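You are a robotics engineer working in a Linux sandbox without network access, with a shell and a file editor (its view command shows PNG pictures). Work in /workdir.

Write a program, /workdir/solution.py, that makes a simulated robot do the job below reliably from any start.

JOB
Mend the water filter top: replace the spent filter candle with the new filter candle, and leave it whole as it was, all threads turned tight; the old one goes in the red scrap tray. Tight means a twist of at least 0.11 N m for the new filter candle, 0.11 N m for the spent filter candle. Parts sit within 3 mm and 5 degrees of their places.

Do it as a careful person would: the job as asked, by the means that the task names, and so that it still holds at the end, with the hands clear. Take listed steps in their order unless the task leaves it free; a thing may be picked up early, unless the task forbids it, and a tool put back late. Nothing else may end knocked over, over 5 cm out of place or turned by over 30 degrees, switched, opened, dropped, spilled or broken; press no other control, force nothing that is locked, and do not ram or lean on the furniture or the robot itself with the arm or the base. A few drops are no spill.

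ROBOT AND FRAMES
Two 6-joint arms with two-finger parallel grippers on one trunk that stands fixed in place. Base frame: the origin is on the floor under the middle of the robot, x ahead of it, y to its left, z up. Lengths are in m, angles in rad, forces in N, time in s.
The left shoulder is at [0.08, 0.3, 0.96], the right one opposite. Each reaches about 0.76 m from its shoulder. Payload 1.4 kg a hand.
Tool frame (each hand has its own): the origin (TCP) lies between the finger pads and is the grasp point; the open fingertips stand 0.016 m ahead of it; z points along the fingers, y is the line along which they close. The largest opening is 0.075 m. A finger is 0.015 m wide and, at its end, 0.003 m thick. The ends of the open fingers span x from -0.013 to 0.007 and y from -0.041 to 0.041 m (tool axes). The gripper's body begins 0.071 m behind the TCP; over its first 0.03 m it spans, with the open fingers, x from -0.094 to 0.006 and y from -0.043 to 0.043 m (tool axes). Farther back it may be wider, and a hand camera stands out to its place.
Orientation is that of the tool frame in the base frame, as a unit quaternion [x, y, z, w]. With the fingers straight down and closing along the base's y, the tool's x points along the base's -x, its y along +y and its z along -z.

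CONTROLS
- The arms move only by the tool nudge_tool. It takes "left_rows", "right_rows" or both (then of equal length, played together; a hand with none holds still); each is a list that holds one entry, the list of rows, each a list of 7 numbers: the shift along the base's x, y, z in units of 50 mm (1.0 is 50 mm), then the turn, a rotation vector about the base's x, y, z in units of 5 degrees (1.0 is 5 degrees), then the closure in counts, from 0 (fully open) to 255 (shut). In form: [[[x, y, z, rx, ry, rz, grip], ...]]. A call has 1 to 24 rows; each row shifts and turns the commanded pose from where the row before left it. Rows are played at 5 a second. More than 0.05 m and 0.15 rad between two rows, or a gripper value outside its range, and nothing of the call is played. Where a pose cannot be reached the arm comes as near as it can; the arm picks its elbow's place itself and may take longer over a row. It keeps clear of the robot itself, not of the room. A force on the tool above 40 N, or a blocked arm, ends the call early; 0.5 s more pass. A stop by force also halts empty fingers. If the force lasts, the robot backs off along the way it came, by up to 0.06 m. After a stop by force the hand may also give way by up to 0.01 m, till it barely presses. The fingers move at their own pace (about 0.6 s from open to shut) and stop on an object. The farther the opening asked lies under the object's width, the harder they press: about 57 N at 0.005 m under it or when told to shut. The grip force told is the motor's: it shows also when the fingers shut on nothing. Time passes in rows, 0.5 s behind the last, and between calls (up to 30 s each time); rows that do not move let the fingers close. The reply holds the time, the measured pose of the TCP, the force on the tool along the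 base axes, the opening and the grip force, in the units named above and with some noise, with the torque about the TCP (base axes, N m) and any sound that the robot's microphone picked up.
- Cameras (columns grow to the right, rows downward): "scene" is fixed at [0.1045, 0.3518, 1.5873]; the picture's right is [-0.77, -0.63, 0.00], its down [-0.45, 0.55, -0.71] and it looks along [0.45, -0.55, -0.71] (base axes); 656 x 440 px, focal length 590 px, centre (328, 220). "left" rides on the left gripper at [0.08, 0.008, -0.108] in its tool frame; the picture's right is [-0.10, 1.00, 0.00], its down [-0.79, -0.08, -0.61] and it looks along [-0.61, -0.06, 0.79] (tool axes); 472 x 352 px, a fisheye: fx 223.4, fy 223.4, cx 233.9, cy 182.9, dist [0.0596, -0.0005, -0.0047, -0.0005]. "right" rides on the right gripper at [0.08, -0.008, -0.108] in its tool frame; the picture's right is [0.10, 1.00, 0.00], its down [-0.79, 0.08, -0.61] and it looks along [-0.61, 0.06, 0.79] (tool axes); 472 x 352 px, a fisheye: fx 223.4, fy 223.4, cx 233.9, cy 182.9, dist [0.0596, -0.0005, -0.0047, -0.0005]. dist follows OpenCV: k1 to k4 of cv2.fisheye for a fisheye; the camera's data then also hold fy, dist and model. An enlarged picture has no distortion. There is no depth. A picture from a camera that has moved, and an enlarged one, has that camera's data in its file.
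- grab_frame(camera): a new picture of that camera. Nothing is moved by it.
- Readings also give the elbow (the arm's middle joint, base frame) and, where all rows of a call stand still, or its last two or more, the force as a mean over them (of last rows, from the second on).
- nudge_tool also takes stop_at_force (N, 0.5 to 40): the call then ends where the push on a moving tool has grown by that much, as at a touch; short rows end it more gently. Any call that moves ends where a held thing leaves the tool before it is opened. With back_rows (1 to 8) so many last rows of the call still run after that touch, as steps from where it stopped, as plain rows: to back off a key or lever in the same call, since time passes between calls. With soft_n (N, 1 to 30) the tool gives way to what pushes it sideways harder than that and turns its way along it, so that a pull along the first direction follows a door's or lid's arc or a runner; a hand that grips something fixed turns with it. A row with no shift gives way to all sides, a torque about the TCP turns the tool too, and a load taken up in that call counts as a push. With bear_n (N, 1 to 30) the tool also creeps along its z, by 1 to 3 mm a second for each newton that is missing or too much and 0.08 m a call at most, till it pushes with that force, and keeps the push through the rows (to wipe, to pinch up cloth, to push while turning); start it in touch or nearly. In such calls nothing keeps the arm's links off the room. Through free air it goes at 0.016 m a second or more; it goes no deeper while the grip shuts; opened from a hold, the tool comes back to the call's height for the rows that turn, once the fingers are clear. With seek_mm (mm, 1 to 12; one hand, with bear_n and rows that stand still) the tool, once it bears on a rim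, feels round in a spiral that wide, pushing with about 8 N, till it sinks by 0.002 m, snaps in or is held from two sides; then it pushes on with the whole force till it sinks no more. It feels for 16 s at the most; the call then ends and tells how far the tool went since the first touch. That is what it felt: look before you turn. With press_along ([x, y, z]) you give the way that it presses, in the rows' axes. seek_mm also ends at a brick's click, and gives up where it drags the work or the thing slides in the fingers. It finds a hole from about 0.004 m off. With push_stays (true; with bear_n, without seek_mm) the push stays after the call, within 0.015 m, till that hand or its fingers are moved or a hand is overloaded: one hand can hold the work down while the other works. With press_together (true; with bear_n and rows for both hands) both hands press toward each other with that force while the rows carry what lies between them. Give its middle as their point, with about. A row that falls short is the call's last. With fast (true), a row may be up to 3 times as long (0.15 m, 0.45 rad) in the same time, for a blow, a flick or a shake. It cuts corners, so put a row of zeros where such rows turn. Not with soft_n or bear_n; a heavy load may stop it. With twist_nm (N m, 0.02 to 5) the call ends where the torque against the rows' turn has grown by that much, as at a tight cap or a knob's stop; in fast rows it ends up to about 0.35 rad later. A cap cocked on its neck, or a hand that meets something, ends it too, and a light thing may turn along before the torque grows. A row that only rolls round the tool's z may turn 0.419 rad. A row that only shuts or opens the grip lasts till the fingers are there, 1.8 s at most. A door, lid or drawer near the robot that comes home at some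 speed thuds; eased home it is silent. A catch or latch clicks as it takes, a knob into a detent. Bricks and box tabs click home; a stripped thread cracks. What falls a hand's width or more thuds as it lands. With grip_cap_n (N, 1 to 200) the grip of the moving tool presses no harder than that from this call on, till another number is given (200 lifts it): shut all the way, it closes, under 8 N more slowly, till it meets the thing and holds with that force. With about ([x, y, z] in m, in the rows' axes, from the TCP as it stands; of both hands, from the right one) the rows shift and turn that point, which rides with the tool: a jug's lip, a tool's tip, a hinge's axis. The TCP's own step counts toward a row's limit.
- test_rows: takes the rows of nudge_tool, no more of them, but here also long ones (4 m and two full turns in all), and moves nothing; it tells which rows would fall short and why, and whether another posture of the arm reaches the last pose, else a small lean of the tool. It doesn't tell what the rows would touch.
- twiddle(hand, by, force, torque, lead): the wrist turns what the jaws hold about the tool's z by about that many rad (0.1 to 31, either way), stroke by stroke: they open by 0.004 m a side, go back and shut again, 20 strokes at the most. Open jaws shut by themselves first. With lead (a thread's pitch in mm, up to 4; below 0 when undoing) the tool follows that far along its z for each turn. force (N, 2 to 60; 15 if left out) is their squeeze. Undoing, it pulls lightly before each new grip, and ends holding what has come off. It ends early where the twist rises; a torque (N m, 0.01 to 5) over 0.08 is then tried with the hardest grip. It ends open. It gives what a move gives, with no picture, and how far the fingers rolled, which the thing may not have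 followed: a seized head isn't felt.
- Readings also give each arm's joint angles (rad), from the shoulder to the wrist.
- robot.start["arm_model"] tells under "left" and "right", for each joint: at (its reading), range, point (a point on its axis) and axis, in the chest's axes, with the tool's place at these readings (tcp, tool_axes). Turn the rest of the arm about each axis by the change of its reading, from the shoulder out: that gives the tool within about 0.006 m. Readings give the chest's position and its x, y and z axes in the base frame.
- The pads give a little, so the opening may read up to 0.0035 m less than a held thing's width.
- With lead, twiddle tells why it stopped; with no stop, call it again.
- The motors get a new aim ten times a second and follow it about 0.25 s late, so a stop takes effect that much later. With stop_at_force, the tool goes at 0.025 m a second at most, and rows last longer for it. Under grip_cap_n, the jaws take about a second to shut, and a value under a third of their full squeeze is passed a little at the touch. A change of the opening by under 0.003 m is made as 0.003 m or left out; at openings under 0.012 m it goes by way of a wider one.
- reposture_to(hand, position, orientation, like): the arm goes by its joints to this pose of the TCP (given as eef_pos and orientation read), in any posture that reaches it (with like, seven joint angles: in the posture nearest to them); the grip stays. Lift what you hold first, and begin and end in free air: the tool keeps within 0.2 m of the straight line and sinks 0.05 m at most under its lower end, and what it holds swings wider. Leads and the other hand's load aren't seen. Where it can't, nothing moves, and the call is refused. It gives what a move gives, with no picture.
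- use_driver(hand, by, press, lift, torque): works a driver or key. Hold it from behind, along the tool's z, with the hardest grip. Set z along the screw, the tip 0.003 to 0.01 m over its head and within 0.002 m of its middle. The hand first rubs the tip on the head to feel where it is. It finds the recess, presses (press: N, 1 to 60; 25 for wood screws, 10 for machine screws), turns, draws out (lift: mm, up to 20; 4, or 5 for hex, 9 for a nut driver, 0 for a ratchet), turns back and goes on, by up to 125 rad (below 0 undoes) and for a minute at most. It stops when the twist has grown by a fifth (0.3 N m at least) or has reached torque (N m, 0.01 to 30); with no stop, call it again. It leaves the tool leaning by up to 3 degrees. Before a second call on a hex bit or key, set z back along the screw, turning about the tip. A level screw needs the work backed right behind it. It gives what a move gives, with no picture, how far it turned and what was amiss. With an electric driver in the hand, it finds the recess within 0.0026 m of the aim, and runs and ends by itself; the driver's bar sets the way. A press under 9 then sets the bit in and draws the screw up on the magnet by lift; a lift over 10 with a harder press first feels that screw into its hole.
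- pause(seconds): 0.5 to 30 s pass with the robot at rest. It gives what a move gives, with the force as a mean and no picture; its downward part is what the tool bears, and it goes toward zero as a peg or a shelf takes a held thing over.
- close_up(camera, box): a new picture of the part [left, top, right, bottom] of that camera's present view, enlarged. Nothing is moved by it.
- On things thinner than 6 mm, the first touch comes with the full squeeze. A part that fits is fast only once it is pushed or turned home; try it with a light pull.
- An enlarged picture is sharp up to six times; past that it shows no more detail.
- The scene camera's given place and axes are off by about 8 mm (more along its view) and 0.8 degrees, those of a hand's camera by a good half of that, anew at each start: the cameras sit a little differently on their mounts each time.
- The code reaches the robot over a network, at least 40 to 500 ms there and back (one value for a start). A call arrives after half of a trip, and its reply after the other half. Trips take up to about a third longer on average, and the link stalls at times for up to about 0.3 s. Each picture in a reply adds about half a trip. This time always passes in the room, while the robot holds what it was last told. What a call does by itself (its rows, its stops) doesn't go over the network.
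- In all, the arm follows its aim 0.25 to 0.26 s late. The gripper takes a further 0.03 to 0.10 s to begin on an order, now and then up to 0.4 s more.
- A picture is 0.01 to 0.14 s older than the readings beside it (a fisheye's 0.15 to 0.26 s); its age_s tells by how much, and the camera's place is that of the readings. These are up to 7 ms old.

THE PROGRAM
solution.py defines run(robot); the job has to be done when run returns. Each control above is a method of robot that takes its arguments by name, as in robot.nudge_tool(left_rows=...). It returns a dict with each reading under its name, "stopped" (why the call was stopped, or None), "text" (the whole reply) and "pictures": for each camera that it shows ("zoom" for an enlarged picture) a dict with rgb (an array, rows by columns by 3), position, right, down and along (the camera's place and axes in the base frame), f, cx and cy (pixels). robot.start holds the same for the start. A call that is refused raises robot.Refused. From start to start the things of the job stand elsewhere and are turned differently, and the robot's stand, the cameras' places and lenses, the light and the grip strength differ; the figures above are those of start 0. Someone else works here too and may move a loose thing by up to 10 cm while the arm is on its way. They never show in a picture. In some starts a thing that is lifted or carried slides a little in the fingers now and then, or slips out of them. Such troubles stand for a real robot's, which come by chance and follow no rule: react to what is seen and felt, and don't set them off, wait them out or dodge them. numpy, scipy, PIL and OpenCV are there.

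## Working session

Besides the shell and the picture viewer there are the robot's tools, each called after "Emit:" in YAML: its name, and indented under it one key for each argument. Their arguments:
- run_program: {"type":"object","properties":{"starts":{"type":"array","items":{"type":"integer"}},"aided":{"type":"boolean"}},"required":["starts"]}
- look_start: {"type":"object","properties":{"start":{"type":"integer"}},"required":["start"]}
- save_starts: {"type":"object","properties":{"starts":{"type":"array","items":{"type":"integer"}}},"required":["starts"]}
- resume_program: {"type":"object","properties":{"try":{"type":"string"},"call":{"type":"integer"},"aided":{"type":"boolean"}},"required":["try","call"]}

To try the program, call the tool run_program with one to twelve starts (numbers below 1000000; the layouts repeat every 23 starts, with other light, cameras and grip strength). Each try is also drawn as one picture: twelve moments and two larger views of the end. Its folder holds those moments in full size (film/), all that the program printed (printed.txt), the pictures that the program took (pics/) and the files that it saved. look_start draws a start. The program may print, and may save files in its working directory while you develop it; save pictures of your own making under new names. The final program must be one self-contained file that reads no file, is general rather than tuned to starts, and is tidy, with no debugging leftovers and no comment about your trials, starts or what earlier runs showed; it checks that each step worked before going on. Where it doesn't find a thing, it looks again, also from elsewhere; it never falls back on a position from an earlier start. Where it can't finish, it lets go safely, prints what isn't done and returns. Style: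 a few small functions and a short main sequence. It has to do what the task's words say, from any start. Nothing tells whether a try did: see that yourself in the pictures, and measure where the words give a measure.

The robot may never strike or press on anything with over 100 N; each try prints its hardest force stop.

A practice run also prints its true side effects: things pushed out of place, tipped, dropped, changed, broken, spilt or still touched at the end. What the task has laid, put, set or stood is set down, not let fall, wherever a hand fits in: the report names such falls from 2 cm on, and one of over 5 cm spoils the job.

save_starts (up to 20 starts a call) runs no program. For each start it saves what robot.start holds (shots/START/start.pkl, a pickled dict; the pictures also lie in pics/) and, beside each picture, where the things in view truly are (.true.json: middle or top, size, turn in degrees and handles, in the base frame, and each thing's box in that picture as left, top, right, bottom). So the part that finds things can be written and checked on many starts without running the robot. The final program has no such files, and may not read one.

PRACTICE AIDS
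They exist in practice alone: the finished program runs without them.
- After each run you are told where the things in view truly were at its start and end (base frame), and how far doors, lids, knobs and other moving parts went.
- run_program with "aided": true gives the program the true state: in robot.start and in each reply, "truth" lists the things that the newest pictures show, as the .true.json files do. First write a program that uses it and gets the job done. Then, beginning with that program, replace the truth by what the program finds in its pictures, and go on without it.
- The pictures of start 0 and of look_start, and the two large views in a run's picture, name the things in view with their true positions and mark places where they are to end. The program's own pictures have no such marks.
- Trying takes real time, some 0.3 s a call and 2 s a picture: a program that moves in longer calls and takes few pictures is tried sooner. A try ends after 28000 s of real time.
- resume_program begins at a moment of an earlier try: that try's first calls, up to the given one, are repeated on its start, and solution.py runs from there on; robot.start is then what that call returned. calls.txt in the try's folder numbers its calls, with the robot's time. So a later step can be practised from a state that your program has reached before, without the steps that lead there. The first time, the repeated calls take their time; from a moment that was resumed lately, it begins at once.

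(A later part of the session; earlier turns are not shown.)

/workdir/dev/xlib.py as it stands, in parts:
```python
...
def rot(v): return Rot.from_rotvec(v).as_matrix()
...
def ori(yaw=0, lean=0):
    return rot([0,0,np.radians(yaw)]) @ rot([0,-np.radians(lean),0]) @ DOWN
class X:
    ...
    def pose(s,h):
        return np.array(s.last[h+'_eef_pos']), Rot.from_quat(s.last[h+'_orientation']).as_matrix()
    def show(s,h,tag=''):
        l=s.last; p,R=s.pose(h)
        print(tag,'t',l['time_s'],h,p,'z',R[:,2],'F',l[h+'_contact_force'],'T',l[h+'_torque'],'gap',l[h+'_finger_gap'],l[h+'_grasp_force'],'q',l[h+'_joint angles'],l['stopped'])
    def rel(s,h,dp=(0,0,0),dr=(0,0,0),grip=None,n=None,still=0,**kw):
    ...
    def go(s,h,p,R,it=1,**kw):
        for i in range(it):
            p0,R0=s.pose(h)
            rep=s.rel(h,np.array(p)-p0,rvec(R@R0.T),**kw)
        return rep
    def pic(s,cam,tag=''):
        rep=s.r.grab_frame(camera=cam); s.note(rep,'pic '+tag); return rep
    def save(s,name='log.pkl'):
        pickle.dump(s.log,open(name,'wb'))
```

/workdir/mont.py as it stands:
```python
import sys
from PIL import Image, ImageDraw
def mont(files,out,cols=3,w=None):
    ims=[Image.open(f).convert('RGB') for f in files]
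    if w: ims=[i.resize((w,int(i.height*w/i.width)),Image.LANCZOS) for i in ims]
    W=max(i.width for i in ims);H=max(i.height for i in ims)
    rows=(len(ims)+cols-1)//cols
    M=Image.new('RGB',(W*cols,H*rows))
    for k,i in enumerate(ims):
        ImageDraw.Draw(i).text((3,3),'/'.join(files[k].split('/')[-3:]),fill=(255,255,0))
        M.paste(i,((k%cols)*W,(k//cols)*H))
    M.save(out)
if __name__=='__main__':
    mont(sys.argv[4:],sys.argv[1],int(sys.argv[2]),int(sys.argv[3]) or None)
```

```bash
cd /workdir; d=$(ls -d runs/* | tail -1); ls $d $d/pics; cat $d/printed.txt | cut -c1-900
```

```text
runs/003_start0:
calls.txt
film
film.png
log.pkl
pics
printed.txt
solution.py

runs/003_start0/pics:
000_left.json
000_left.png
000_right.json
000_right.png
000_scene.json
000_scene.png
037_right.json
037_right.png
time_s: 1.0
left_eef_pos: [0.3048, 0.3, 1.0205]
left_orientation: [0.006, 1.0, 0.004, 0.001]
left_contact_force: [-0.5, -0.6, 0.6]
left_torque: [-0.01, 0.0, 0.02]
left_finger_gap: 0.0749
left_grasp_force: 0.1
left_joint angles: [0.007, 0.073, 0.0, 1.588, 1.478, 1.58, -0.005]
left_elbow: [0.0989, 0.3001, 1.223]
right_eef_pos: [0.3336, -0.2684, 1.0217]
right_orientation: [0.0, 1.0, 0.004, 0.001]
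right_contact_force: [-3.0, -0.3, -1.8]
right_torque: [0.02, -0.01, -0.02]
right_finger_gap: 0.0749
right_grasp_force: 0.0
right_joint angles: [0.096, 0.19, 0.0, 1.449, 1.499, 1.564, 0.096]
right_elbow: [0.1299, -0.293, 1.2192]
right joints allow a turn about the tool's z of: [2.094, -2.269]
chest position: [-0.0001, -0.0001, 0.9602]
chest axes: [[1.0, 0.0, 0.0], [0.0, 1.0, 0.0], [0.0, 0.0, 1.0]] dict_keys(['stopped', 'text', 'time_s', 'left_eef_pos', 'left_orientation', 'left_contact_force', 'left_torque', 'left_finger_gap', 'left_grasp_force', 'left_joint angles', 'left_elbow', 'right_eef_pos', 'right_orientation', 'right_contact_force', 'right_torque', 'right_finger_gap', 'right_grasp_force', 'right_joint angles', 'right_elbow', "right joints allow a turn about the tool's z of", 'chest position', 'chest axes', 'truth', 'pictures']) dict_keys([])
zero t 1.8 right [ 0.334  -0.2684  1.0217] z [ 0.004  0.008 -1.   ] F [-2.4, -0.4, -1.8] T [0.02, -0.03, -0.01] gap 0.0749 0.0 q [0.096, 0.19, 0.0, 1.449, 1.499, 1.564, 0.094] None
zero t 2.5 right [ 0.3341 -0.2684  1.0218] z [ 0.004  0.008 -1.   ] F [-1.6, -0.3, -1.7] T [-0.01, -0.01, -0.05] gap 0.0749 0.2 q [0.096, 0.19, 0.0, 1.449, 1.499, 1.564, 0.094] None
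zero t 3.3 right [ 0.3341 -0.2684  1.0218] z [ 0.004  0.008 -1.   ] F [-2.1, 0.6, -1.2] T [0.02, -0.05, -0.02] gap 0.0749 0.0 q [0.094, 0.19, 0.0, 1.449, 1.499, 1.564, 0.094] None
+2x t 4.0 right [ 0.3367 -0.2689  1.0216] z [ 0.002  0.008 -1.   ] F [-1.9, 0.4, -2.1] T [0.01, 0.02, -0.01] gap 0.0749 0.1 q [0.093, 0.202, 0.0, 1.436, 1.501, 1.564, 0.093] None
+2x t 4.8 right [ 0.3377 -0.269   1.0213] z [ 0.002  0.008 -1.   ] F [-1.8, -0.5, -1.6] T [-0.02, -0.03, -0.05] gap 0.0749 0.1 q [0.093, 0.206, 0.0, 1.431, 1.501, 1.564, 0.093] None
+2x t 5.5 right [ 0.3407 -0.269   1.0217] z [ 0.002  0.008 -1.   ] F [-2.1, 1.2, -1.3] T [-0.02, -0.03, -0.01] gap 0.0749 0.0 q [0.091, 0.218, 0.0, 1.417, 1.504, 1.564, 0.091] None
+2x t 6.3 right [ 0.3419 -0.2693  1.0215] z [ 0.004  0.008 -1.   ] F [-3.1, -0.4, -0.5] T [-0.02, -0.04, -0.03] gap 0.0749 0.0 q [0.091, 0.223, 0.0, 1.41, 1.504, 1.564, 0.091] None
+2x t 7.1 right [ 0.344  -0.2692  1.0219] z [ 0.002  0.008 -1.   ] F [-1.9, 0.7, 0.1] T [0.04, -0.01, -0.04] gap 0.0749 0.0 q [0.091, 0.232, 0.0, 1.398, 1.51, 1.564, 0.091] None
-2x t 7.8 right [ 0.344  -0.2692  1.0219] z [ 0.002  0.008 -1.   ] F [-1.6, -0.3, 0.1] T [0.01, 0.0, -0.01] gap 0.0749 0.1 q [0.091, 0.232, 0.0, 1.398, 1.508, 1.564, 0.091] None
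-2x t 8.6 right [ 0.3439 -0.2695  1.0218] z [ 0.002  0.008 -1.   ] F [0.8, 0.3, 1.3] T [0.02, 0.05, -0.02] gap 0.0749 0.0 q [0.091, 0.232, 0.0, 1.4, 1.508, 1.564, 0.089] None
-2x t 9.3 right [ 0.3424 -0.2691  1.0203] z [-0.004  0.008 -1.   ] F [3.0, 0.5, 1.3] T [-0.01, 0.0, 0.03] gap 0.0749 0.1 q [0.091, 0.23, 0.0, 1.408, 1.508, 1.564, 0.089] None
-2x t 10.1 right [ 0.3406 -0.2694  1.021 ] z [-0.004  0.008 -1.   ] F [1.2, 1.3, 2.0] T [-0.01, -0.02, 0.02] gap 0.0749 0.0 q [0.091, 0.222, 0.0, 1.415, 1.508, 1.564, 0.089] None
-2x t 10.9 right [ 0.338  -0.2695  1.0207] z [-0.006  0.008 -1.   ] F [1.1, 0.7, 1.7] T [-0.02, -0.01, -0.05] gap 0.0749 0.1 q [0.091, 0.215, 0.0, 1.426, 1.506, 1.564, 0.089] None
+2z t 11.6 right [ 0.3377 -0.2698  1.0208] z [-0.008  0.006 -1.   ] F [-0.5, 0.5, -1.4] T [0.01, -0.05, 0.0] gap 0.0749 0.1 q [0.089, 0.215, 0.0, 1.426, 1.508, 1.564, 0.089] None
+2z t 12.4 right [ 0.3359 -0.2699  1.0216] z [-0.014   0.006  -0.9999] F [0.0, 0.7, -0.2] T [0.01, -0.07, 0.01] gap 0.0749 0.1 q [0.091, 0.215, 0.0, 1.424, 1.517, 1.564, 0.089] None
+2z t 13.2 right [ 0.3354 -0.2696  1.0234] z [-0.014   0.006  -0.9999] F [0.5, 0.5, -1.5] T [0.0, -0.01, -0.01] gap 0.0749 0.1 q [0.091, 0.213, 0.0, 1.417, 1.525, 1.564, 0.089] None
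+2z t 13.9 right [ 0.3357 -0.2701  1.0242] z [-0.014   0.006  -0.9999] F [-0.9, -0.9, 0.1] T [0.0, -0.02, -0.04] gap 0.0749 0.0 q [0.091, 0.215, 0.0, 1.414, 1.527, 1.564, 0.089] None
-2z t 14.7 right [ 0.3358 -0.2701  1.0242] z [-0.012   0.006  -0.9999] F [0.3, -0.1, -0.6] T [0.01, -0.03, -0.01] gap 0.0749 0.0 q [0.091, 0.215, 0.0, 1.414, 1.525, 1.564, 0.089] None
-2z t 15.4 right [ 0.3359 -0.2701  1.0242] z [-0.012   0.006  -0.9999] F [0.6, 0.5, 1.1] T [-0.02, 0.02, 0.01] gap 0.0749 0.0 q [0.091, 0.213, 0.0, 1.414, 1.525, 1.564, 0.089] None
-2z t 16.2 right [ 0.3369 -0.2695  1.0238] z [-0.008  0.006 -1.   ] F [2.8, 0.1, 2.2] T [-0.02, 0.03, -0.01] gap 0.0749 0.1 q [0.091, 0.213, 0.0, 1.415, 1.52, 1.564, 0.089] None
-2z t 17.0 right [ 0.3362 -0.2697  1.0208] z [-0.01    0.006  -0.9999] F [1.7, 0.3, 1.1] T [-0.04, 0.02, -0.05] gap 0.0749 0.1 q [0.091, 0.211, 0.0, 1.429, 1.51, 1.564, 0.089] None
+2y t 17.7 right [ 0.3361 -0.2692  1.0208] z [-0.01    0.006  -0.9999] F [1.8, 0.9, 0.7] T [0.02, 0.0, 0.02] gap 0.0749 0.1 q [0.093, 0.211, 0.0, 1.429, 1.51, 1.564, 0.089] None
+2y t 18.5 right [ 0.3361 -0.2683  1.0208] z [-0.01    0.006  -0.9999] F [2.2, 0.0, 0.8] T [0.0, 0.0, 0.04] gap 0.0749 0.0 q [0.096, 0.213, 0.0, 1.429, 1.51, 1.564, 0.093] None
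+2y t 19.2 right [ 0.336  -0.2667  1.0208] z [-0.01    0.006  -0.9999] F [1.0, -0.2, -0.1] T [0.01, 0.04, 0.0] gap 0.0749 0.1 q [0.101, 0.213, 0.0, 1.429, 1.51, 1.564, 0.098] None
+2y t 20.0 right [ 0.3358 -0.2645  1.0209] z [-0.01    0.006  -0.9999] F [2.5, -0.2, 0.7] T [0.01, -0.02, 0.03] gap 0.0749 0.0 q [0.106, 0.211, 0.0, 1.429, 1.51, 1.564, 0.105] None
-2y t 20.7 right [ 0.3358 -0.2649  1.0209] z [-0.01    0.006  -0.9999] F [0.8, 1.1, 0.1] T [-0.01, -0.01, 0.02] gap 0.0749 0.1 q [0.106, 0.211, 0.0, 1.429, 1.51, 1.564, 0.103] None
-2y t 21.5 right [ 0.3357 -0.2657  1.0207] z [-0.01    0.006  -0.9999] F [0.5, -0.1, 0.5] T [0.0, 0.04, -0.01] gap 0.0749 0.0 q [0.103, 0.211, 0.0, 1.429, 1.51, 1.564, 0.103] None
-2y t 22.3 right [ 0.3359 -0.267   1.0208] z [-0.01    0.006  -0.9999] F [0.2, 1.1, 0.1] T [-0.01, 0.04, -0.03] gap 0.0749 0.0 q [0.099, 0.211, 0.0, 1.429, 1.51, 1.564, 0.099] None
-2y t 23.0 right [ 0.336  -0.2693  1.0211] z [-0.01    0.006  -0.9999] F [0.8, 1.3, 0.0] T [-0.02, 0.0, -0.01] gap 0.0749 0.1 q [0.093, 0.211, 0.0, 1.429, 1.51, 1.564, 0.093] None
go t 24.8 right [ 0.4942 -0.3099  0.9812] z [ 0.4198 -0.003  -0.9076] F [-3.4, 0.5, -1.6] T [-0.02, 0.03, 0.0] gap 0.0749 0.1 q [-0.023, 0.396, 0.0, 1.36, 0.955, 1.566, -0.024] None
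go t 25.5 right [ 0.4998 -0.3108  0.9795] z [ 0.4237  0.0024 -0.9058] F [-2.7, 1.0, -0.7] T [-0.04, 0.04, -0.07] gap 0.0749 0.0 q [-0.028, 0.414, 0.0, 1.34, 0.951, 1.557, -0.026] None
taken dict_keys(['stopped', 'text', 'taken', 'truth', 'pictures'])
{'stopped': None, 'text': "right hand would fall short: row 1, 2, 3 (row 1: the arm can't take that pose from this posture; short by 0.012 m and 0.0 rad; no clear posture reaches the last pose from here)", 'right hand would fall short': "row 1, 2, 3 (row 1: the arm can't take that pose from this posture; short by 0.012 m and 0.0 rad; no clear posture reaches the last pose from here)", 'truth': [{'name': 'chamber lid', 'centre': [0.547, -0.31, 0.889], 'size': [0.186, 0.186, 0.05], 'yaw': -90.0, 'tilt': 0, 'foot_top_z': [0.864, 0.914]}, {'name': 'new filter candle', 'centre': [0.505, 0.145, 0.774], 'size': [0.057, 0.057, 0.069], 'yaw': 13.0, 'tilt': 95, 'foot_top_z': [0.735, 0.813]}, {'name': 'red scrap tray', 'top': [0.532, -0.123, 0.751], 'size': [0.09, 0.14], 'yaw': 66.0}, {'name': 'filter chamber', 'centre': [0.547, -0.31, 0.808], 'size': [0.17, 0.17, 0.122], 'yaw': -90.0, 'tilt': 0, '
```

```bash
cd /workdir; cat > dev/e2.py <<'EOF'
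def run(robot):
    x=X(robot); h='right'
    poses=[([0.42,-0.31,1.0],0,0),([0.45,-0.31,0.96],0,0),([0.5,-0.31,0.98],0,25),([0.52,-0.31,0.95],0,15),([0.52,-0.31,0.96],60,10),([0.52,-0.31,0.96],-60,10),([0.5,-0.1,0.90],0,10),([0.35,-0.2,0.90],0,0),([0.35,-0.2,0.90],90,0),([0.35,-0.2,0.90],-90,0),([0.35,-0.45,0.90],0,0),([0.35,-0.3,1.05],0,45)]
    for p,yaw,lean in poses:
        R=rot([0,-np.radians(lean),0])@ori(yaw)
        x.go(h,p,R,it=2); x.rel(h); x.show(h,'go')
        x.pic(h)
    x.save()
EOF
cat dev/xlib.py dev/e2.py > solution.py
```

```text
(no output)
```

Emit:
run_program:
  starts: [0]
  aided: true

```text
start 0: the program ran to its end; ended at 50 s after 49 calls; force stops 0; side effects: none; picture: runs/004_start0/film.png
truly, at the start (base frame, m): chamber lid middle [0.547, -0.31, 0.889], turned -90.0 degrees; new filter candle middle [0.505, 0.145, 0.774], turned 13.0 degrees; red scrap tray top [0.532, -0.123, 0.751], turned 66.0 degrees; filter chamber middle [0.547, -0.31, 0.808], turned -90.0 degrees; scrap tray middle [0.532, -0.123, 0.762], turned -24.0 degrees; filter work board middle [0.547, -0.11, 0.748], turned -90.0 degrees
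truly, at the end (base frame, m): chamber lid middle [0.547, -0.31, 0.889], turned -90.0 degrees; new filter candle middle [0.505, 0.145, 0.774], turned 13.0 degrees; red scrap tray top [0.532, -0.123, 0.751], turned 66.0 degrees; filter chamber middle [0.547, -0.31, 0.808], turned -90.0 degrees; scrap tray middle [0.532, -0.123, 0.762], turned -24.0 degrees; filter work board middle [0.547, -0.11, 0.748], turned -90.0 degrees
go t 3.1 right [ 0.4158 -0.3077  0.9995] z [ 0.006  0.002 -1.   ] F [-2.8, 0.1, -1.4] T [0.03, -0.02, -0.04] gap 0.0749 0.0 q [-0.021, 0.52, 0.0, 1.086, 1.529, 1.569, -0.016] None
go t 5.8 right [ 0.4527 -0.3099  0.9595] z [ 0.008  0.002 -1.   ] F [-1.0, 0.6, -0.6] T [-0.01, 0.04, -0.01] gap 0.0749 0.1 q [-0.023, 0.675, 0.0, 1.0, 1.459, 1.569, -0.024] None
go t 8.7 right [ 0.4993 -0.3102  0.9799] z [ 0.4237  0.0004 -0.9058] F [1.6, 0.5, 1.0] T [-0.03, 0.04, -0.01] gap 0.0749 0.1 q [-0.026, 0.412, 0.0, 1.342, 0.949, 1.559, -0.024] None
go t 11.3 right [ 0.522  -0.3101  0.9507] z [ 0.2618  0.004  -0.9651] F [-4.1, -0.6, -0.8] T [-0.03, 0.0, -0.03] gap 0.0749 0.0 q [-0.023, 0.705, 0.0, 0.974, 1.196, 1.56, -0.023] None
go t 15.3 right [ 0.5198 -0.3097  0.9597] z [ 0.1697 -0.0031 -0.9855] F [2.8, 0.1, 0.1] T [0.01, -0.05, -0.02] gap 0.0749 0.0 q [0.065, 0.71, 0.0, 0.941, 1.318, 1.585, -0.986] None
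go t 20.8 right [ 0.5194 -0.3106  0.9608] z [ 0.1757 -0.0027 -0.9844] F [3.6, -1.2, 0.8] T [-0.06, 0.0, 0.01] gap 0.0749 0.0 q [-0.106, 0.71, 0.0, 0.935, 1.319, 1.555, 0.944] None
go t 24.9 right [ 0.5011 -0.1009  0.8984] z [ 0.1694  0.0002 -0.9855] F [-4.2, -1.6, -0.1] T [0.0, 0.05, -0.04] gap 0.0749 0.0 q [0.412, 0.956, 0.0, 0.731, 1.295, 1.639, 0.403] None
go t 28.6 right [ 0.3515 -0.2003  0.8998] z [ 0.002 -0.004 -1.   ] F [2.4, 0.7, 0.5] T [-0.04, -0.04, 0.0] gap 0.0749 0.0 q [0.291, 0.337, 0.0, 1.752, 1.051, 1.574, 0.286] None
go t 33.4 right [ 0.3486 -0.1997  0.9003] z [-0.0042  0.0014 -1.    ] F [1.8, 0.6, 0.1] T [-0.04, 0.0, -0.03] gap 0.0749 0.1 q [0.463, 0.241, 0.0, 1.876, 1.028, 1.567, -1.108] None
go t 41.1 right [ 0.3493 -0.1997  0.8994] z [-0.0085 -0.0028 -1.    ] F [1.4, 1.3, -0.3] T [-0.06, 0.05, 0.01] gap 0.0749 0.1 q [0.194, 0.145, 0.0, 1.995, 1.011, 1.573, 1.765] None
go t 45.9 right [ 0.3518 -0.4508  0.9011] z [ 0.002  0.008 -1.   ] F [0.6, 0.8, 0.2] T [-0.03, 0.02, -0.01] gap 0.0749 0.1 q [-0.426, 0.405, 0.0, 1.651, 1.087, 1.562, -0.426] None
go t 49.9 right [ 0.3494 -0.2998  1.0501] z [ 0.7075  0.0018 -0.7068] F [0.8, -0.3, 1.0] T [0.02, 0.01, -0.01] gap 0.0749 0.0 q [0.0, -0.454, 0.0, 2.051, 0.761, 1.569, 0.0] None
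```

```bash
cd /workdir; d=$(ls -d runs/* | tail -1); python3 mont.py tmp/a.png 4 0 $(ls $d/pics/*right.png | tail -12)
```

```text
(no output)
```

View /workdir/tmp/a.png

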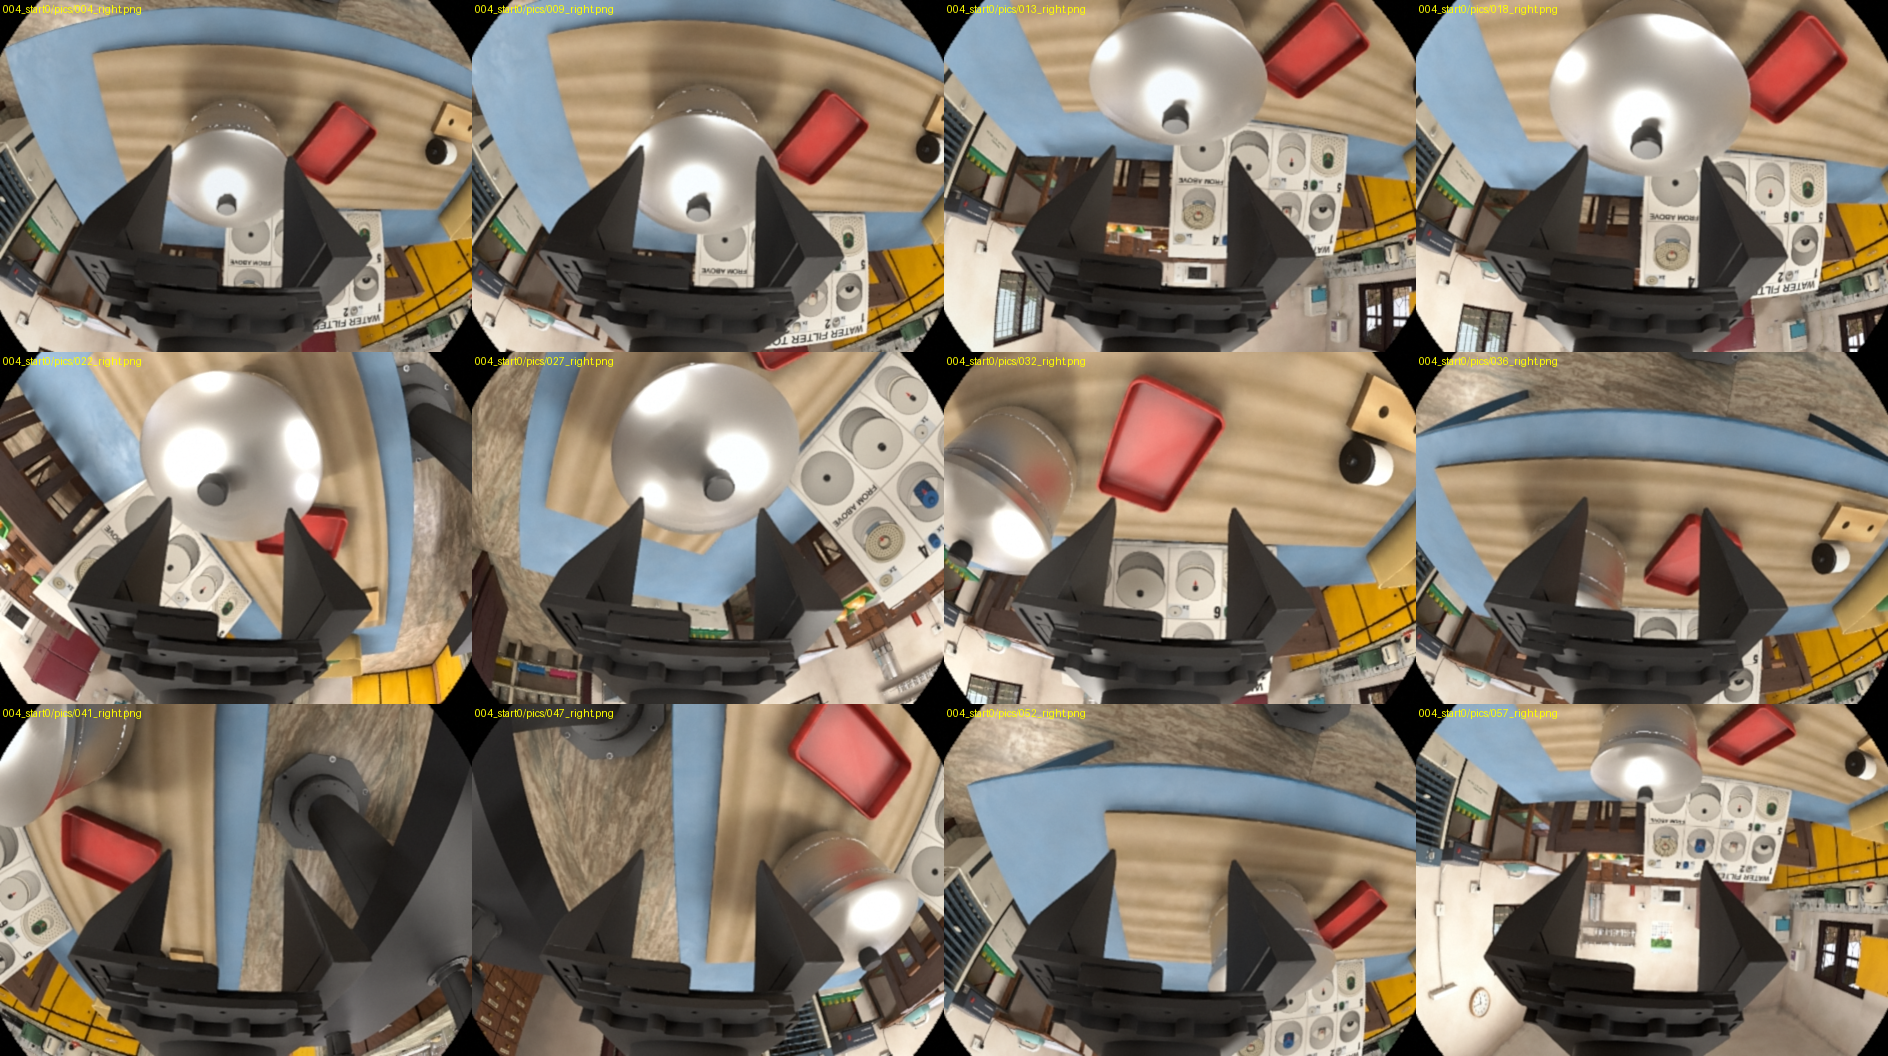

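```bash
cd /workdir; cat > dev/cam.py <<'EOF'
import numpy as np, cv2, pickle
from scipy.spatial.transform import Rotation as Rot
np.set_printoptions(precision=4, suppress=True, linewidth=160)
def rot(v): return Rot.from_rotvec(v).as_matrix()
def rvec(R): return Rot.from_matrix(R).as_rotvec()
class Cam:
    def __init__(s,d):
        s.rgb=np.asarray(d['rgb']); s.p=np.array(d['position'],float)
        M=np.array([d['right'],d['down'],d['along']],float).T
        u,_,v=np.linalg.svd(M); s.R=u@v
        s.f=d['f']; s.c=np.array([d['cx'],d['cy']]); s.k=d.get('dist') if d.get('model')=='fisheye' else None
    def proj(s,P,p=None,R=None):
        p=s.p if p is None else p; R=s.R if R is None else R
        Q=(np.asarray(P)-p)@R
        if s.k is None: return s.c+s.f*Q[...,:2]/Q[...,2:]
        r=np.linalg.norm(Q[...,:2],axis=-1,keepdims=True)+1e-12
        t=np.arctan2(r,Q[...,2:]); k=s.k
        td=t*(1+k[0]*t**2+k[1]*t**4+k[2]*t**6+k[3]*t**8)
        return s.c+s.f*td*Q[...,:2]/r
    def ray(s,uv,R=None):
        R=s.R if R is None else R
        m=(np.asarray(uv,float)-s.c)/s.f
        if s.k is None:
            d=np.concatenate([m,np.ones_like(m[...,:1])],-1); d/=np.linalg.norm(d,axis=-1,keepdims=True)
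        else:
            td=np.linalg.norm(m,axis=-1,keepdims=True)+1e-12; t=td.copy(); k=s.k
            for _ in range(10): t=td/(1+k[0]*t**2+k[1]*t**4+k[2]*t**6+k[3]*t**8)
            d=np.concatenate([np.sin(t)*m/td,np.cos(t)],-1)
        return d@R.T
def circle(c,r,n=90):
    a=np.linspace(0,2*np.pi,n,endpoint=False); return np.array(c)+r*np.stack([np.cos(a),np.sin(a),0*a],1)
def rect(c,sx,sy,yaw=0,n=40):
    cs=np.array([[-1,-1],[1,-1],[1,1],[-1,1],[-1,-1]])*[sx/2,sy/2]
    P=np.concatenate([np.linspace(cs[i],cs[i+1],n) for i in range(4)])
    return np.array(c)+np.c_[P,np.zeros(len(P))]@rot([0,0,np.radians(yaw)]).T
def draw(img,uv,col,sc=1):
    for u,v in uv:
        if abs(u)<5000 and abs(v)<5000: cv2.circle(img,(int(round((u+.5)*sc-.5)),int(round((v+.5)*sc-.5))),1,col,-1)
def grid(ims,cols,out):
    H=max(i.shape[0] for i in ims);W=max(i.shape[1] for i in ims)
    M=np.zeros((H*((len(ims)+cols-1)//cols),W*cols,3),np.uint8)
    for k,i in enumerate(ims): M[k//cols*H:k//cols*H+i.shape[0],k%cols*W:k%cols*W+i.shape[1]]=i
    cv2.imwrite(out,M[...,::-1])
def loadpics(f):
    out=[];last=None
    for tag,r in pickle.load(open(f,'rb')):
        if 'left_eef_pos' in r: last=r
        for k,v in r.get('pictures',{}).items(): out.append((tag,k,Cam(v),last,r))
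    return out
EOF
cat > dev/o1.py <<'EOF'
import sys; sys.path.insert(0,'dev')
from cam import *
P=[p for p in loadpics('runs/004_start0/log.pkl') if p[1]=='right']
ims=[]
for tag,k,c,last,r in P[1:9]:
    im=c.rgb.copy()
    for S in [rect([.547,-.11,.747],.34,.88),circle([.547,-.31,.869],.093),circle([.547,-.31,.914],.011,20),rect([.532,-.123,.777],.15,.1,-24,15),circle([.547,-.31,.747],.085)]:
        draw(im,c.proj(S),(0,255,0))
    p=np.array(last['right_eef_pos']);R=Rot.from_quat(last['right_orientation']).as_matrix()
    print(R.T@(c.p-p), (R.T@c.R).round(3).ravel())
    draw(im,c.proj(p+np.array([[0,0,0],[0,.0375,.016],[0,-.0375,.016]])@R.T),(255,0,255))
    ims.append(im)
grid(ims,4,'tmp/a.png')
EOF
python3 dev/o1.py
```

```text
[ 0.0795 -0.0076 -0.1075] [ 0.099 -0.787 -0.609  0.995  0.079  0.06   0.001 -0.612  0.791]
[ 0.0797 -0.0071 -0.1078] [ 0.097 -0.787 -0.609  0.995  0.078  0.059  0.001 -0.612  0.791]
[ 0.0792 -0.0075 -0.107 ] [ 0.098 -0.787 -0.609  0.995  0.077  0.061 -0.001 -0.612  0.791]
[ 0.08   -0.0078 -0.1071] [ 0.097 -0.786 -0.61   0.995  0.077  0.059  0.001 -0.613  0.79 ]
[ 0.0792 -0.0077 -0.1074] [ 0.098 -0.787 -0.609  0.995  0.078  0.059  0.001 -0.612  0.791]
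[ 0.0806 -0.0071 -0.1074] [ 0.098 -0.786 -0.61   0.995  0.077  0.06   0.    -0.613  0.79 ]
[ 0.0796 -0.0074 -0.1075] [ 0.097 -0.787 -0.609  0.995  0.077  0.06   0.    -0.612  0.791]
[ 0.0793 -0.0074 -0.1074] [ 0.097 -0.787 -0.609  0.995  0.076  0.06  -0.    -0.612  0.791]
```

View /workdir/tmp/a.png

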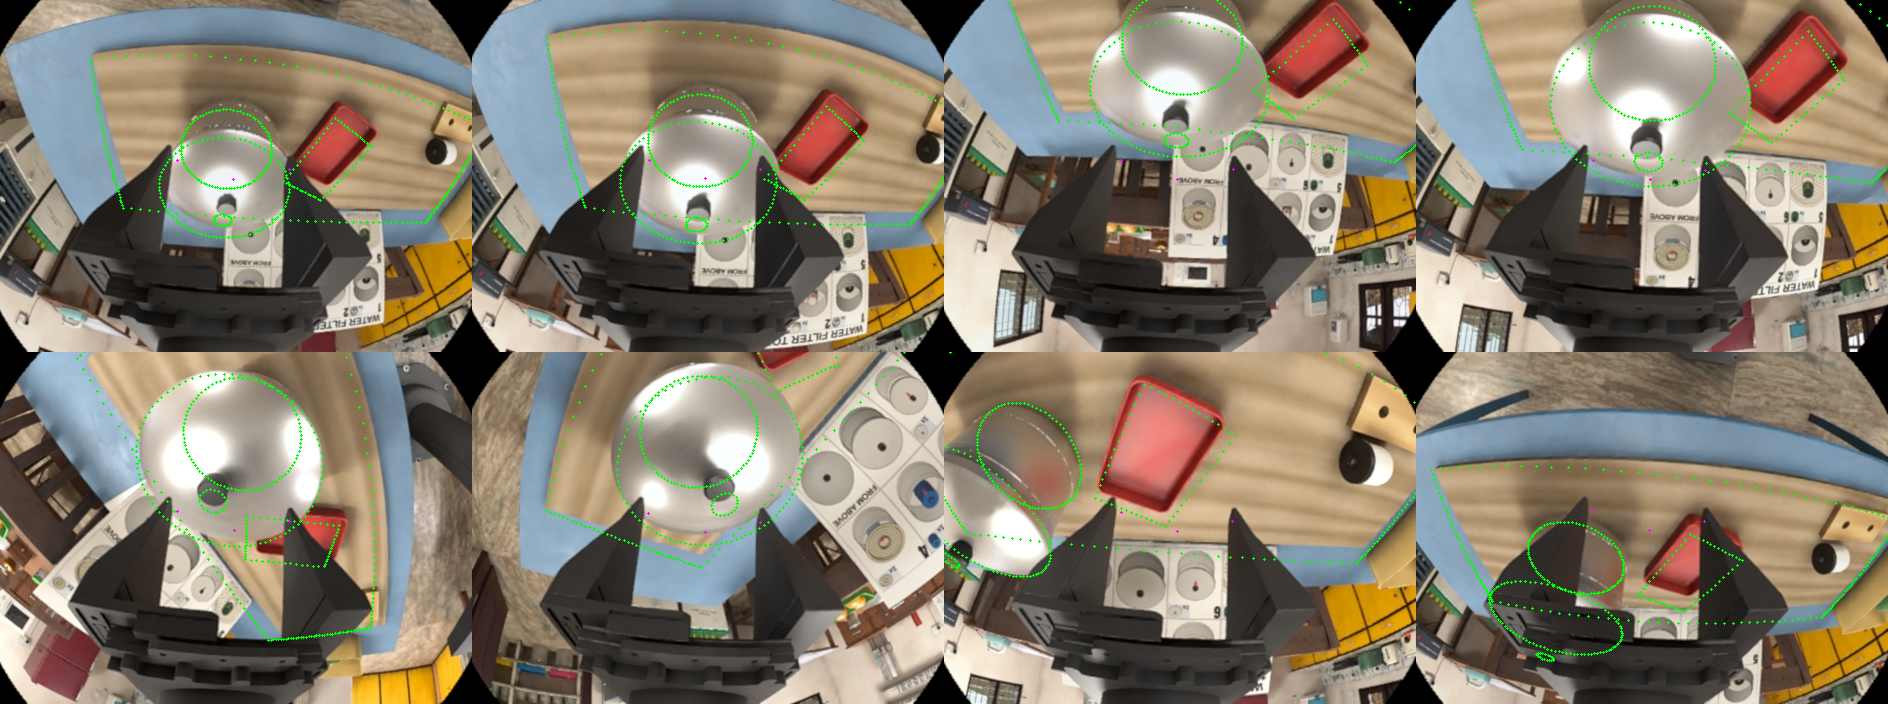

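```bash
cd /workdir; cat >> dev/cam.py <<'EOF'
from scipy.ndimage import map_coordinates
from scipy.optimize import least_squares
def samp(ch,uv): return map_coordinates(ch,[uv[...,1],uv[...,0]],order=1,mode='nearest')
def edges(ch,uv,nrm,L,sign=1,thr=2,ok=None):
    """offset along nrm of strongest step in ch"""
    t=np.arange(-L-1,L+1.01,0.5)
    G=uv[:,None]+t[None,:,None]*nrm[:,None]
    pr=samp(ch,G); g=(pr[:,4:]-pr[:,:-4]); tt=t[2:-2]
    g=np.abs(g) if sign==0 else g*sign
    i=np.clip(np.argmax(g,1),1,len(tt)-2); k=np.arange(len(i))
    a,b,c=g[k,i-1],g[k,i],g[k,i+1]
    d=tt[i]+0.5*np.clip(0.5*(a-c)/np.minimum(a-2*b+c,-1e-6),-1,1)
    good=(b>thr)&(b>=a)&(b>=c)
    H,W=ch.shape; E=uv+d[:,None]*nrm
    good&=(E[:,0]>2)&(E[:,0]<W-3)&(E[:,1]>2)&(E[:,1]<H-3)
    if ok is not None: good&=samp(ok,E)>0.99
    return E,good
EOF
cat > dev/o2.py <<'EOF'
import sys; sys.path.insert(0,'dev')
from cam import *
def fingermask(P):
    A=np.array([cv2.cvtColor(p[2].rgb,cv2.COLOR_RGB2GRAY) for p in P]).astype(float)
    m=(A.max(0)<125).astype(np.uint8)
    return 1.-cv2.dilate(m,np.ones((7,7)))
def boxsil(c,sx,sy,z0,z1,yaw,campos,n=40,trim=0.0):
    R=rot([0,0,np.radians(yaw)]); out=[];outn=[]
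    for nx,ny in [(1,0),(-1,0),(0,1),(0,-1)]:
        N=R@[nx,ny,0]; T=R@[-ny,nx,0]; h=(sx if nx else sy)/2; w=(sy if nx else sx)/2-trim
        m=np.array([c[0],c[1],0])+N*h
        z=z0 if (campos-m)@N>0 else z1
        S=m+np.linspace(-w,w,n)[:,None]*T; S[:,2]=z
        out.append(S); outn.append(np.tile(np.r_[N,T],(n,1)))
    return np.concatenate(out),np.concatenate(outn)
def imgn(c,P,NT,p,R):
    uv=c.proj(P,p,R); t=c.proj(P+1e-4*NT[:,3:],p,R)-uv; t/=np.linalg.norm(t,axis=1,keepdims=True)
    n=np.c_[t[:,1],-t[:,0]]; o=c.proj(P+1e-4*NT[:,:3],p,R)-uv
    return uv,n*np.sign((n*o).sum(1))[:,None]
def fit(c,ok,T,x0=np.zeros(6)):
    lab=cv2.GaussianBlur(cv2.cvtColor(c.rgb.astype(np.float32)/255,cv2.COLOR_RGB2LAB),(0,0),0.6)
    rgb=cv2.GaussianBlur(c.rgb.astype(np.float32),(0,0),0.6)
    blue=100*(rgb[...,2]-rgb[...,0])/(rgb.sum(2)+30); red=100*(rgb[...,0]-2*rgb[...,1]+rgb[...,2])/(rgb.sum(2)+30)
    x=x0.copy(); pose=lambda x:(c.p+c.R@x[:3],c.R@rot(x[3:]))
    b=T['filter work board']['centre']; tr=T['scrap tray']; l=T['chamber lid']['centre']
    for L in [20,12,8,4,3,2]:
        p,R=pose(x); obs=[]
        a=np.linspace(0,2*np.pi,90,endpoint=False); N=np.c_[np.cos(a),np.sin(a),0*a]
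        sets=[(*boxsil(b,.34,.88,.735,.747,0,p,60),blue,1,6)]
        S,NT=boxsil(tr['centre'],.15,.1,.777,.777,tr['yaw'],p,20,.015); keep=((p-S)*NT[:,:3]).sum(1)<0.02
        sets.append((S[keep],NT[keep],red,-1,6))
        if L<8: sets.append((np.array([l[0],l[1],.870])+.093*N,np.c_[N,-N[:,1],N[:,0],0*a],lab[...,0],0,4))
        for S,NT,ch,sg,thr in sets:
            uv,n=imgn(c,S,NT,p,R); E,g=edges(ch,uv,n,L,sg,thr,ok); obs.append((S[g],E[g],n[g]))
        S,E,n=[np.concatenate(o) for o in zip(*obs)]
        f=lambda x:((c.proj(S,*pose(x))-E)*n).sum(1)
        r=least_squares(lambda x:np.r_[f(x),x[:3]/0.02*.3],x,loss='cauchy',f_scale=max(.4,L/6),x_scale=[.01]*3+[.03]*3); x=r.x
    return x,pose(x),E,np.median(abs(f(x))),len(E),np.sqrt(np.diag(np.linalg.pinv(r.jac.T@r.jac)))*.4
if __name__=='__main__':
  for f in sys.argv[1:]:
    log=pickle.load(open(f,'rb')); T={}
    for tag,r in log:
        for t in r.get('truth',[]): T[t['name']]=t
    for h in ['right','left']:
        P=[p for p in loadpics(f) if p[1]==h]
        if len(P)<3: continue
        ok=fingermask(P); ims=[]; x=np.zeros(6); res=[]
        for tag,k,c,last,r in P:
            x,(p,R),E,med,n,sd=fit(c,ok,T,x if not res else np.median([r[0] for r in res],0))
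            tp=np.array(last[h+'_eef_pos']);tR=Rot.from_quat(last[h+'_orientation']).as_matrix()
            D=R@c.R.T; tcp=p+D@(tp-c.p)
            print(h,'dTCP(tool)',(1000*tR.T@(tcp-tp)).round(1),'rot(tool)',np.degrees(tR.T@rvec(D)).round(2),'base',np.degrees(rvec(D)).round(1),'med %.2f n %d'%(med,n),'sd',(sd[:3].max()*1000).round(1),np.degrees(sd[3:].max()).round(2),np.array(last[h+'_joint angles'])[[0,1,3,4,5,6]].round(2))
            res.append((x,p,R,c.p,c.R,last,sd))
            im=c.rgb.copy(); draw(im,E,(0,255,0)); ims.append(im)
        grid(ims[:12],4,'tmp/a.png'); pickle.dump(res,open(f.replace('log.pkl',h+'_fit.pkl'),'wb'))
EOF
python3 dev/o2.py runs/004_start0/log.pkl
```

```text
right dTCP(tool) [-2.5  1.2  0.4] rot(tool) [ 0.97 -4.13  3.05] base [-1.  -4.1 -3.1] med 0.19 n 228 sd 0.9 0.09 [0.1  0.01 1.65 1.48 1.56 0.1 ]
right dTCP(tool) [-3.   9.7 -4.6] rot(tool) [ 1.86 -3.89  2.96] base [-1.9 -3.9 -3. ] med 0.14 n 200 sd 0.6 0.09 [-0.02  0.52  1.09  1.53  1.57 -0.02]
right dTCP(tool) [-7.1  6.8 -4.4] rot(tool) [ 1.61 -3.17  2.92] base [-1.6 -3.2 -2.9] med 0.23 n 216 sd 0.5 0.08 [-0.02  0.68  1.    1.46  1.57 -0.02]
right dTCP(tool) [-9.4  5.6 -8. ] rot(tool) [ 1.37 -3.04  2.83] base [-0.  -3.  -3.1] med 0.21 n 167 sd 0.6 0.11 [-0.03  0.41  1.34  0.95  1.56 -0.02]
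right dTCP(tool) [-8.2  5.9 -6.1] rot(tool) [ 1.46 -3.16  2.95] base [-0.6 -3.1 -3.2] med 0.24 n 162 sd 0.6 0.15 [-0.02  0.7   0.97  1.2   1.56 -0.02]
right dTCP(tool) [-6.2  8.4 -4.5] rot(tool) [ 3.74 -1.53  3.2 ] base [ 0.  -4.  -3.2] med 0.21 n 165 sd 0.5 0.06 [ 0.06  0.71  0.94  1.32  1.58 -0.99]
right dTCP(tool) [-4.4  3.1 -2.8] rot(tool) [-1.42 -3.53  2.48] base [-1.9 -3.  -2.8] med 0.17 n 132 sd 0.4 0.07 [-0.11  0.71  0.94  1.32  1.56  0.94]
right dTCP(tool) [-1.5 10.9 -8.6] rot(tool) [ 1.39 -3.85  3.34] base [-0.8 -3.9 -3.5] med 0.16 n 121 sd 0.6 0.12 [0.41 0.96 0.73 1.3  1.64 0.4 ]
right dTCP(tool) [ -4.3 -16.8   4.4] rot(tool) [-0.54 -4.22  2.4 ] base [ 0.6 -4.2 -2.4] med 0.15 n 177 sd 0.8 0.1 [0.29 0.34 1.75 1.05 1.57 0.29]
right dTCP(tool) [-7.8  7.9 -7.7] rot(tool) [ 3.93 -0.28  3.11] base [ 0.3 -3.9 -3.1] med 0.10 n 84 sd 0.6 0.11 [ 0.46  0.24  1.88  1.03  1.57 -1.11]
right dTCP(tool) [-24.5  38.8 -35.7] rot(tool) [8.08 3.73 2.7 ] base [ 3.7  8.1 -2.8] med 0.15 n 83 sd 1.3 0.2 [0.19 0.14 2.   1.01 1.57 1.76]
right dTCP(tool) [-1.8  1.4 -5.5] rot(tool) [ 2.27 -2.83  2.86] base [-2.3 -2.8 -2.9] med 0.12 n 142 sd 0.6 0.09 [-0.43  0.4   1.65  1.09  1.56 -0.43]
right dTCP(tool) [-13.8   4.8 -10.2] rot(tool) [ 1.54 -3.26  3.33] base [ 1.3 -3.3 -3.5] med 0.24 n 176 sd 0.7 0.1 [ 0.   -0.45  2.05  0.76  1.57  0.  ]
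```

```bash
cd /workdir; cat > dev/kin.py <<'EOF'
import sys; sys.path.insert(0,'dev')
from cam import *
J=[0,1,3,4,5,6]
class Kin:
    def __init__(s,m,chest):
        s.q0=np.array(m['at'])[J]; s.pt=np.array(m['point'])[J]+chest; s.ax=np.array(m['axis'])[J]; s.ax/=np.linalg.norm(s.ax,axis=1,keepdims=True)
        s.tcp=np.array(m['tcp'])+chest; u,_,v=np.linalg.svd(np.array(m['tool_axes']).T); s.R0=u@v; s.lim=np.array(m['range'])[J]
    def fk(s,q,full=False):
        R=np.eye(3);t=np.zeros(3);A=[];P=[]
        for i in range(6):
            A.append(R@s.ax[i]);P.append(R@s.pt[i]+t)
            Ri=rot(s.ax[i]*(q[i]-s.q0[i])); t=t+R@(s.pt[i]-Ri@s.pt[i]); R=R@Ri
        if full: return R@s.tcp+t,R@s.R0,np.array(A),np.array(P)
        return R@s.tcp+t,R@s.R0
EOF
cat > dev/o3.py <<'EOF'
import sys; sys.path.insert(0,'dev')
from kin import *
d=sys.argv[1]; h=sys.argv[2]; drop=[int(a) for a in sys.argv[3:]]
st=pickle.load(open(d+'/log.pkl','rb'))[0][1]
K=Kin(st['arm_model'][h],np.array([0,0,.96]))
res=[r for i,r in enumerate(pickle.load(open(d+'/'+h+'_fit.pkl','rb'))) if i not in drop]
for x,p,R,cp,cR,last,sd in res[:6]:
    q=np.array(last[h+'_joint angles'])[J]; fp,fR=K.fk(q)
    print('fk-read',((fp-last[h+'_eef_pos'])*1000).round(1),np.degrees(rvec(fR@Rot.from_quat(last[h+'_orientation']).as_matrix().T)).round(2))
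def f(z):
    out=[]
    for x,p,R,cp,cR,last,sd in res:
        q=np.array(last[h+'_joint angles'])[J]; p0,R0=K.fk(q); p1,R1=K.fk(q+z[:6])
        lp=R0.T@(cp-p0)+z[6:9]; lR=R0.T@cR@rot(z[9:12])
        out.append(np.r_[(p1+R1@lp+z[12:15]-p)*1000/2,np.degrees(rvec(R1@lR@R.T))/.4])
    return np.array(out)
for w in [1e-5,0.02]:
    r=least_squares(lambda z:np.r_[f(z).ravel(),z[:6]/.05,z[6:9]/.003,z[9:12]/.006,z[12:15]/w],np.zeros(15),x_scale=.01,loss='soft_l1')
    z=r.x; print(np.degrees(z[:6]).round(2),z[6:9]*1000,np.degrees(z[9:12]).round(2),z[12:]*1000); print((f(z)*[2,2,2,.4,.4,.4]).round(1))
EOF
python3 dev/o3.py runs/004_start0 right 10
```

```text
fk-read [0.3 0.1 0.2] [ 0.06 -0.16  0.01]
fk-read [-0.2 -0.2  0.3] [-0.02 -0.03  0.06]
fk-read [-0.1  0.1  0.1] [-0.02  0.03 -0.05]
fk-read [ 0.3 -0.3  0.1] [ 0.06 -0.06 -0.06]
fk-read [-0.1  0.3  0.1] [ 0.03 -0.1   0.09]
fk-read [0.1 0.5 0.3] [-0.01 -0.14  0.08]
[ 1.   -2.77  2.48 -2.65  1.76  3.88] [-2.2657  1.2535  2.4875] [-0.5  -0.11 -0.08] [-0.0002 -0.     -0.    ]
[[  1.3   2.   -1.5  -0.4   0.5   0.1]
 [  2.   -5.   -0.2   0.1   0.4   0. ]
 [ -2.   -0.9   0.7  -0.2  -0.3   0. ]
 [ -1.5   1.1  -2.5   0.1  -0.4  -0.1]
 [ -0.5   1.1   1.4  -0.1  -0.3  -0. ]
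 [  7.2  -1.3   6.8  -0.3   0.6   0.1]
 [  3.6   4.2   5.5   0.2  -0.   -0.4]
 [  6.5  -4.4   1.8   1.1  -0.1   0.4]
 [ -0.1  24.3   6.4  -1.3   0.4  -0.6]
 [  5.8  -4.2  -5.4   0.1   0.4   0.2]
 [  3.4   3.6  -2.1  -0.5   0.3  -0. ]
 [ -0.5  -2.1 -13.5   0.3  -0.2   0.4]]
[ 0.84 -0.48  0.13 -2.86  1.67  3.76] [-4.2272  3.5363  4.6999] [-0.28 -0.1  -0.11] [-13.7386  -1.281    6.8685]
[[ 0.9  3.7  3.3 -0.3  0.4  0.1]
 [ 0.4 -5.1 -0.7  0.2  0.3  0. ]
 [-4.5 -1.2 -1.2 -0.1 -0.4 -0. ]
 [-1.8  0.8 -0.5  0.  -0.5 -0.2]
 [-2.6  0.7  0.1 -0.1 -0.4 -0. ]
 [ 2.  -0.2  4.7 -0.5  0.4  0.1]
 [ 2.   0.1  4.5  0.4 -0.2 -0.4]
 [ 2.2 -1.7 -1.5  1.2 -0.1  0.4]
 [-1.  27.7  7.8 -1.2  0.4 -0.6]
 [ 0.1  1.  -3.2  0.1  0.2  0.2]
 [ 1.1 -0.5 -1.6 -0.6  0.2 -0.1]
 [-1.  -1.7 -1.3  0.2 -0.3  0.4]]
```

```bash
cd /workdir; cat > dev/o4.py <<'EOF'
import sys,json; sys.path.insert(0,'dev')
from cam import *
ims=[]
for i in [5,9,10,7]:
    s=pickle.load(open(f'shots/{i}/start.pkl','rb')); c=Cam(s['pictures']['scene'])
    T={t['name']:t for k in ['scene','left','right'] for t in json.load(open(f'shots/{i}/pics/000_{k}.true.json'))['things']}
    b=np.array(T['filter work board']['centre']) if 'filter work board' in T else np.array([.497,-.11,0])
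    xs=np.arange(.45,-.35,-.002); ys=np.arange(.9,-.9,-.002)
    X,Y=np.meshgrid(xs,ys,indexing='ij'); P=np.stack([X+b[0],Y+b[1],0*X+.74],-1)
    uv=c.proj(P).astype(np.float32); im=cv2.remap(c.rgb,uv[...,0],uv[...,1],cv2.INTER_LINEAR)
    for v in np.arange(-.8,.9,.1): cv2.line(im,(int((.9-v)/.002),0),(int((.9-v)/.002),400),(255,255,255),1); cv2.putText(im,'%.1f'%v,(int((.9-v)/.002),10),0,.4,(255,255,0))
    for v in np.arange(-.3,.5,.1): cv2.line(im,(0,int((.45-v)/.002)),(900,int((.45-v)/.002)),(255,255,255),1); cv2.putText(im,'%.1f'%v,(0,int((.45-v)/.002)),0,.4,(255,255,0))
    ims.append(im)
grid(ims,2,'tmp/a.png')
EOF
python3 dev/o4.py
```

```text
(no output)
```

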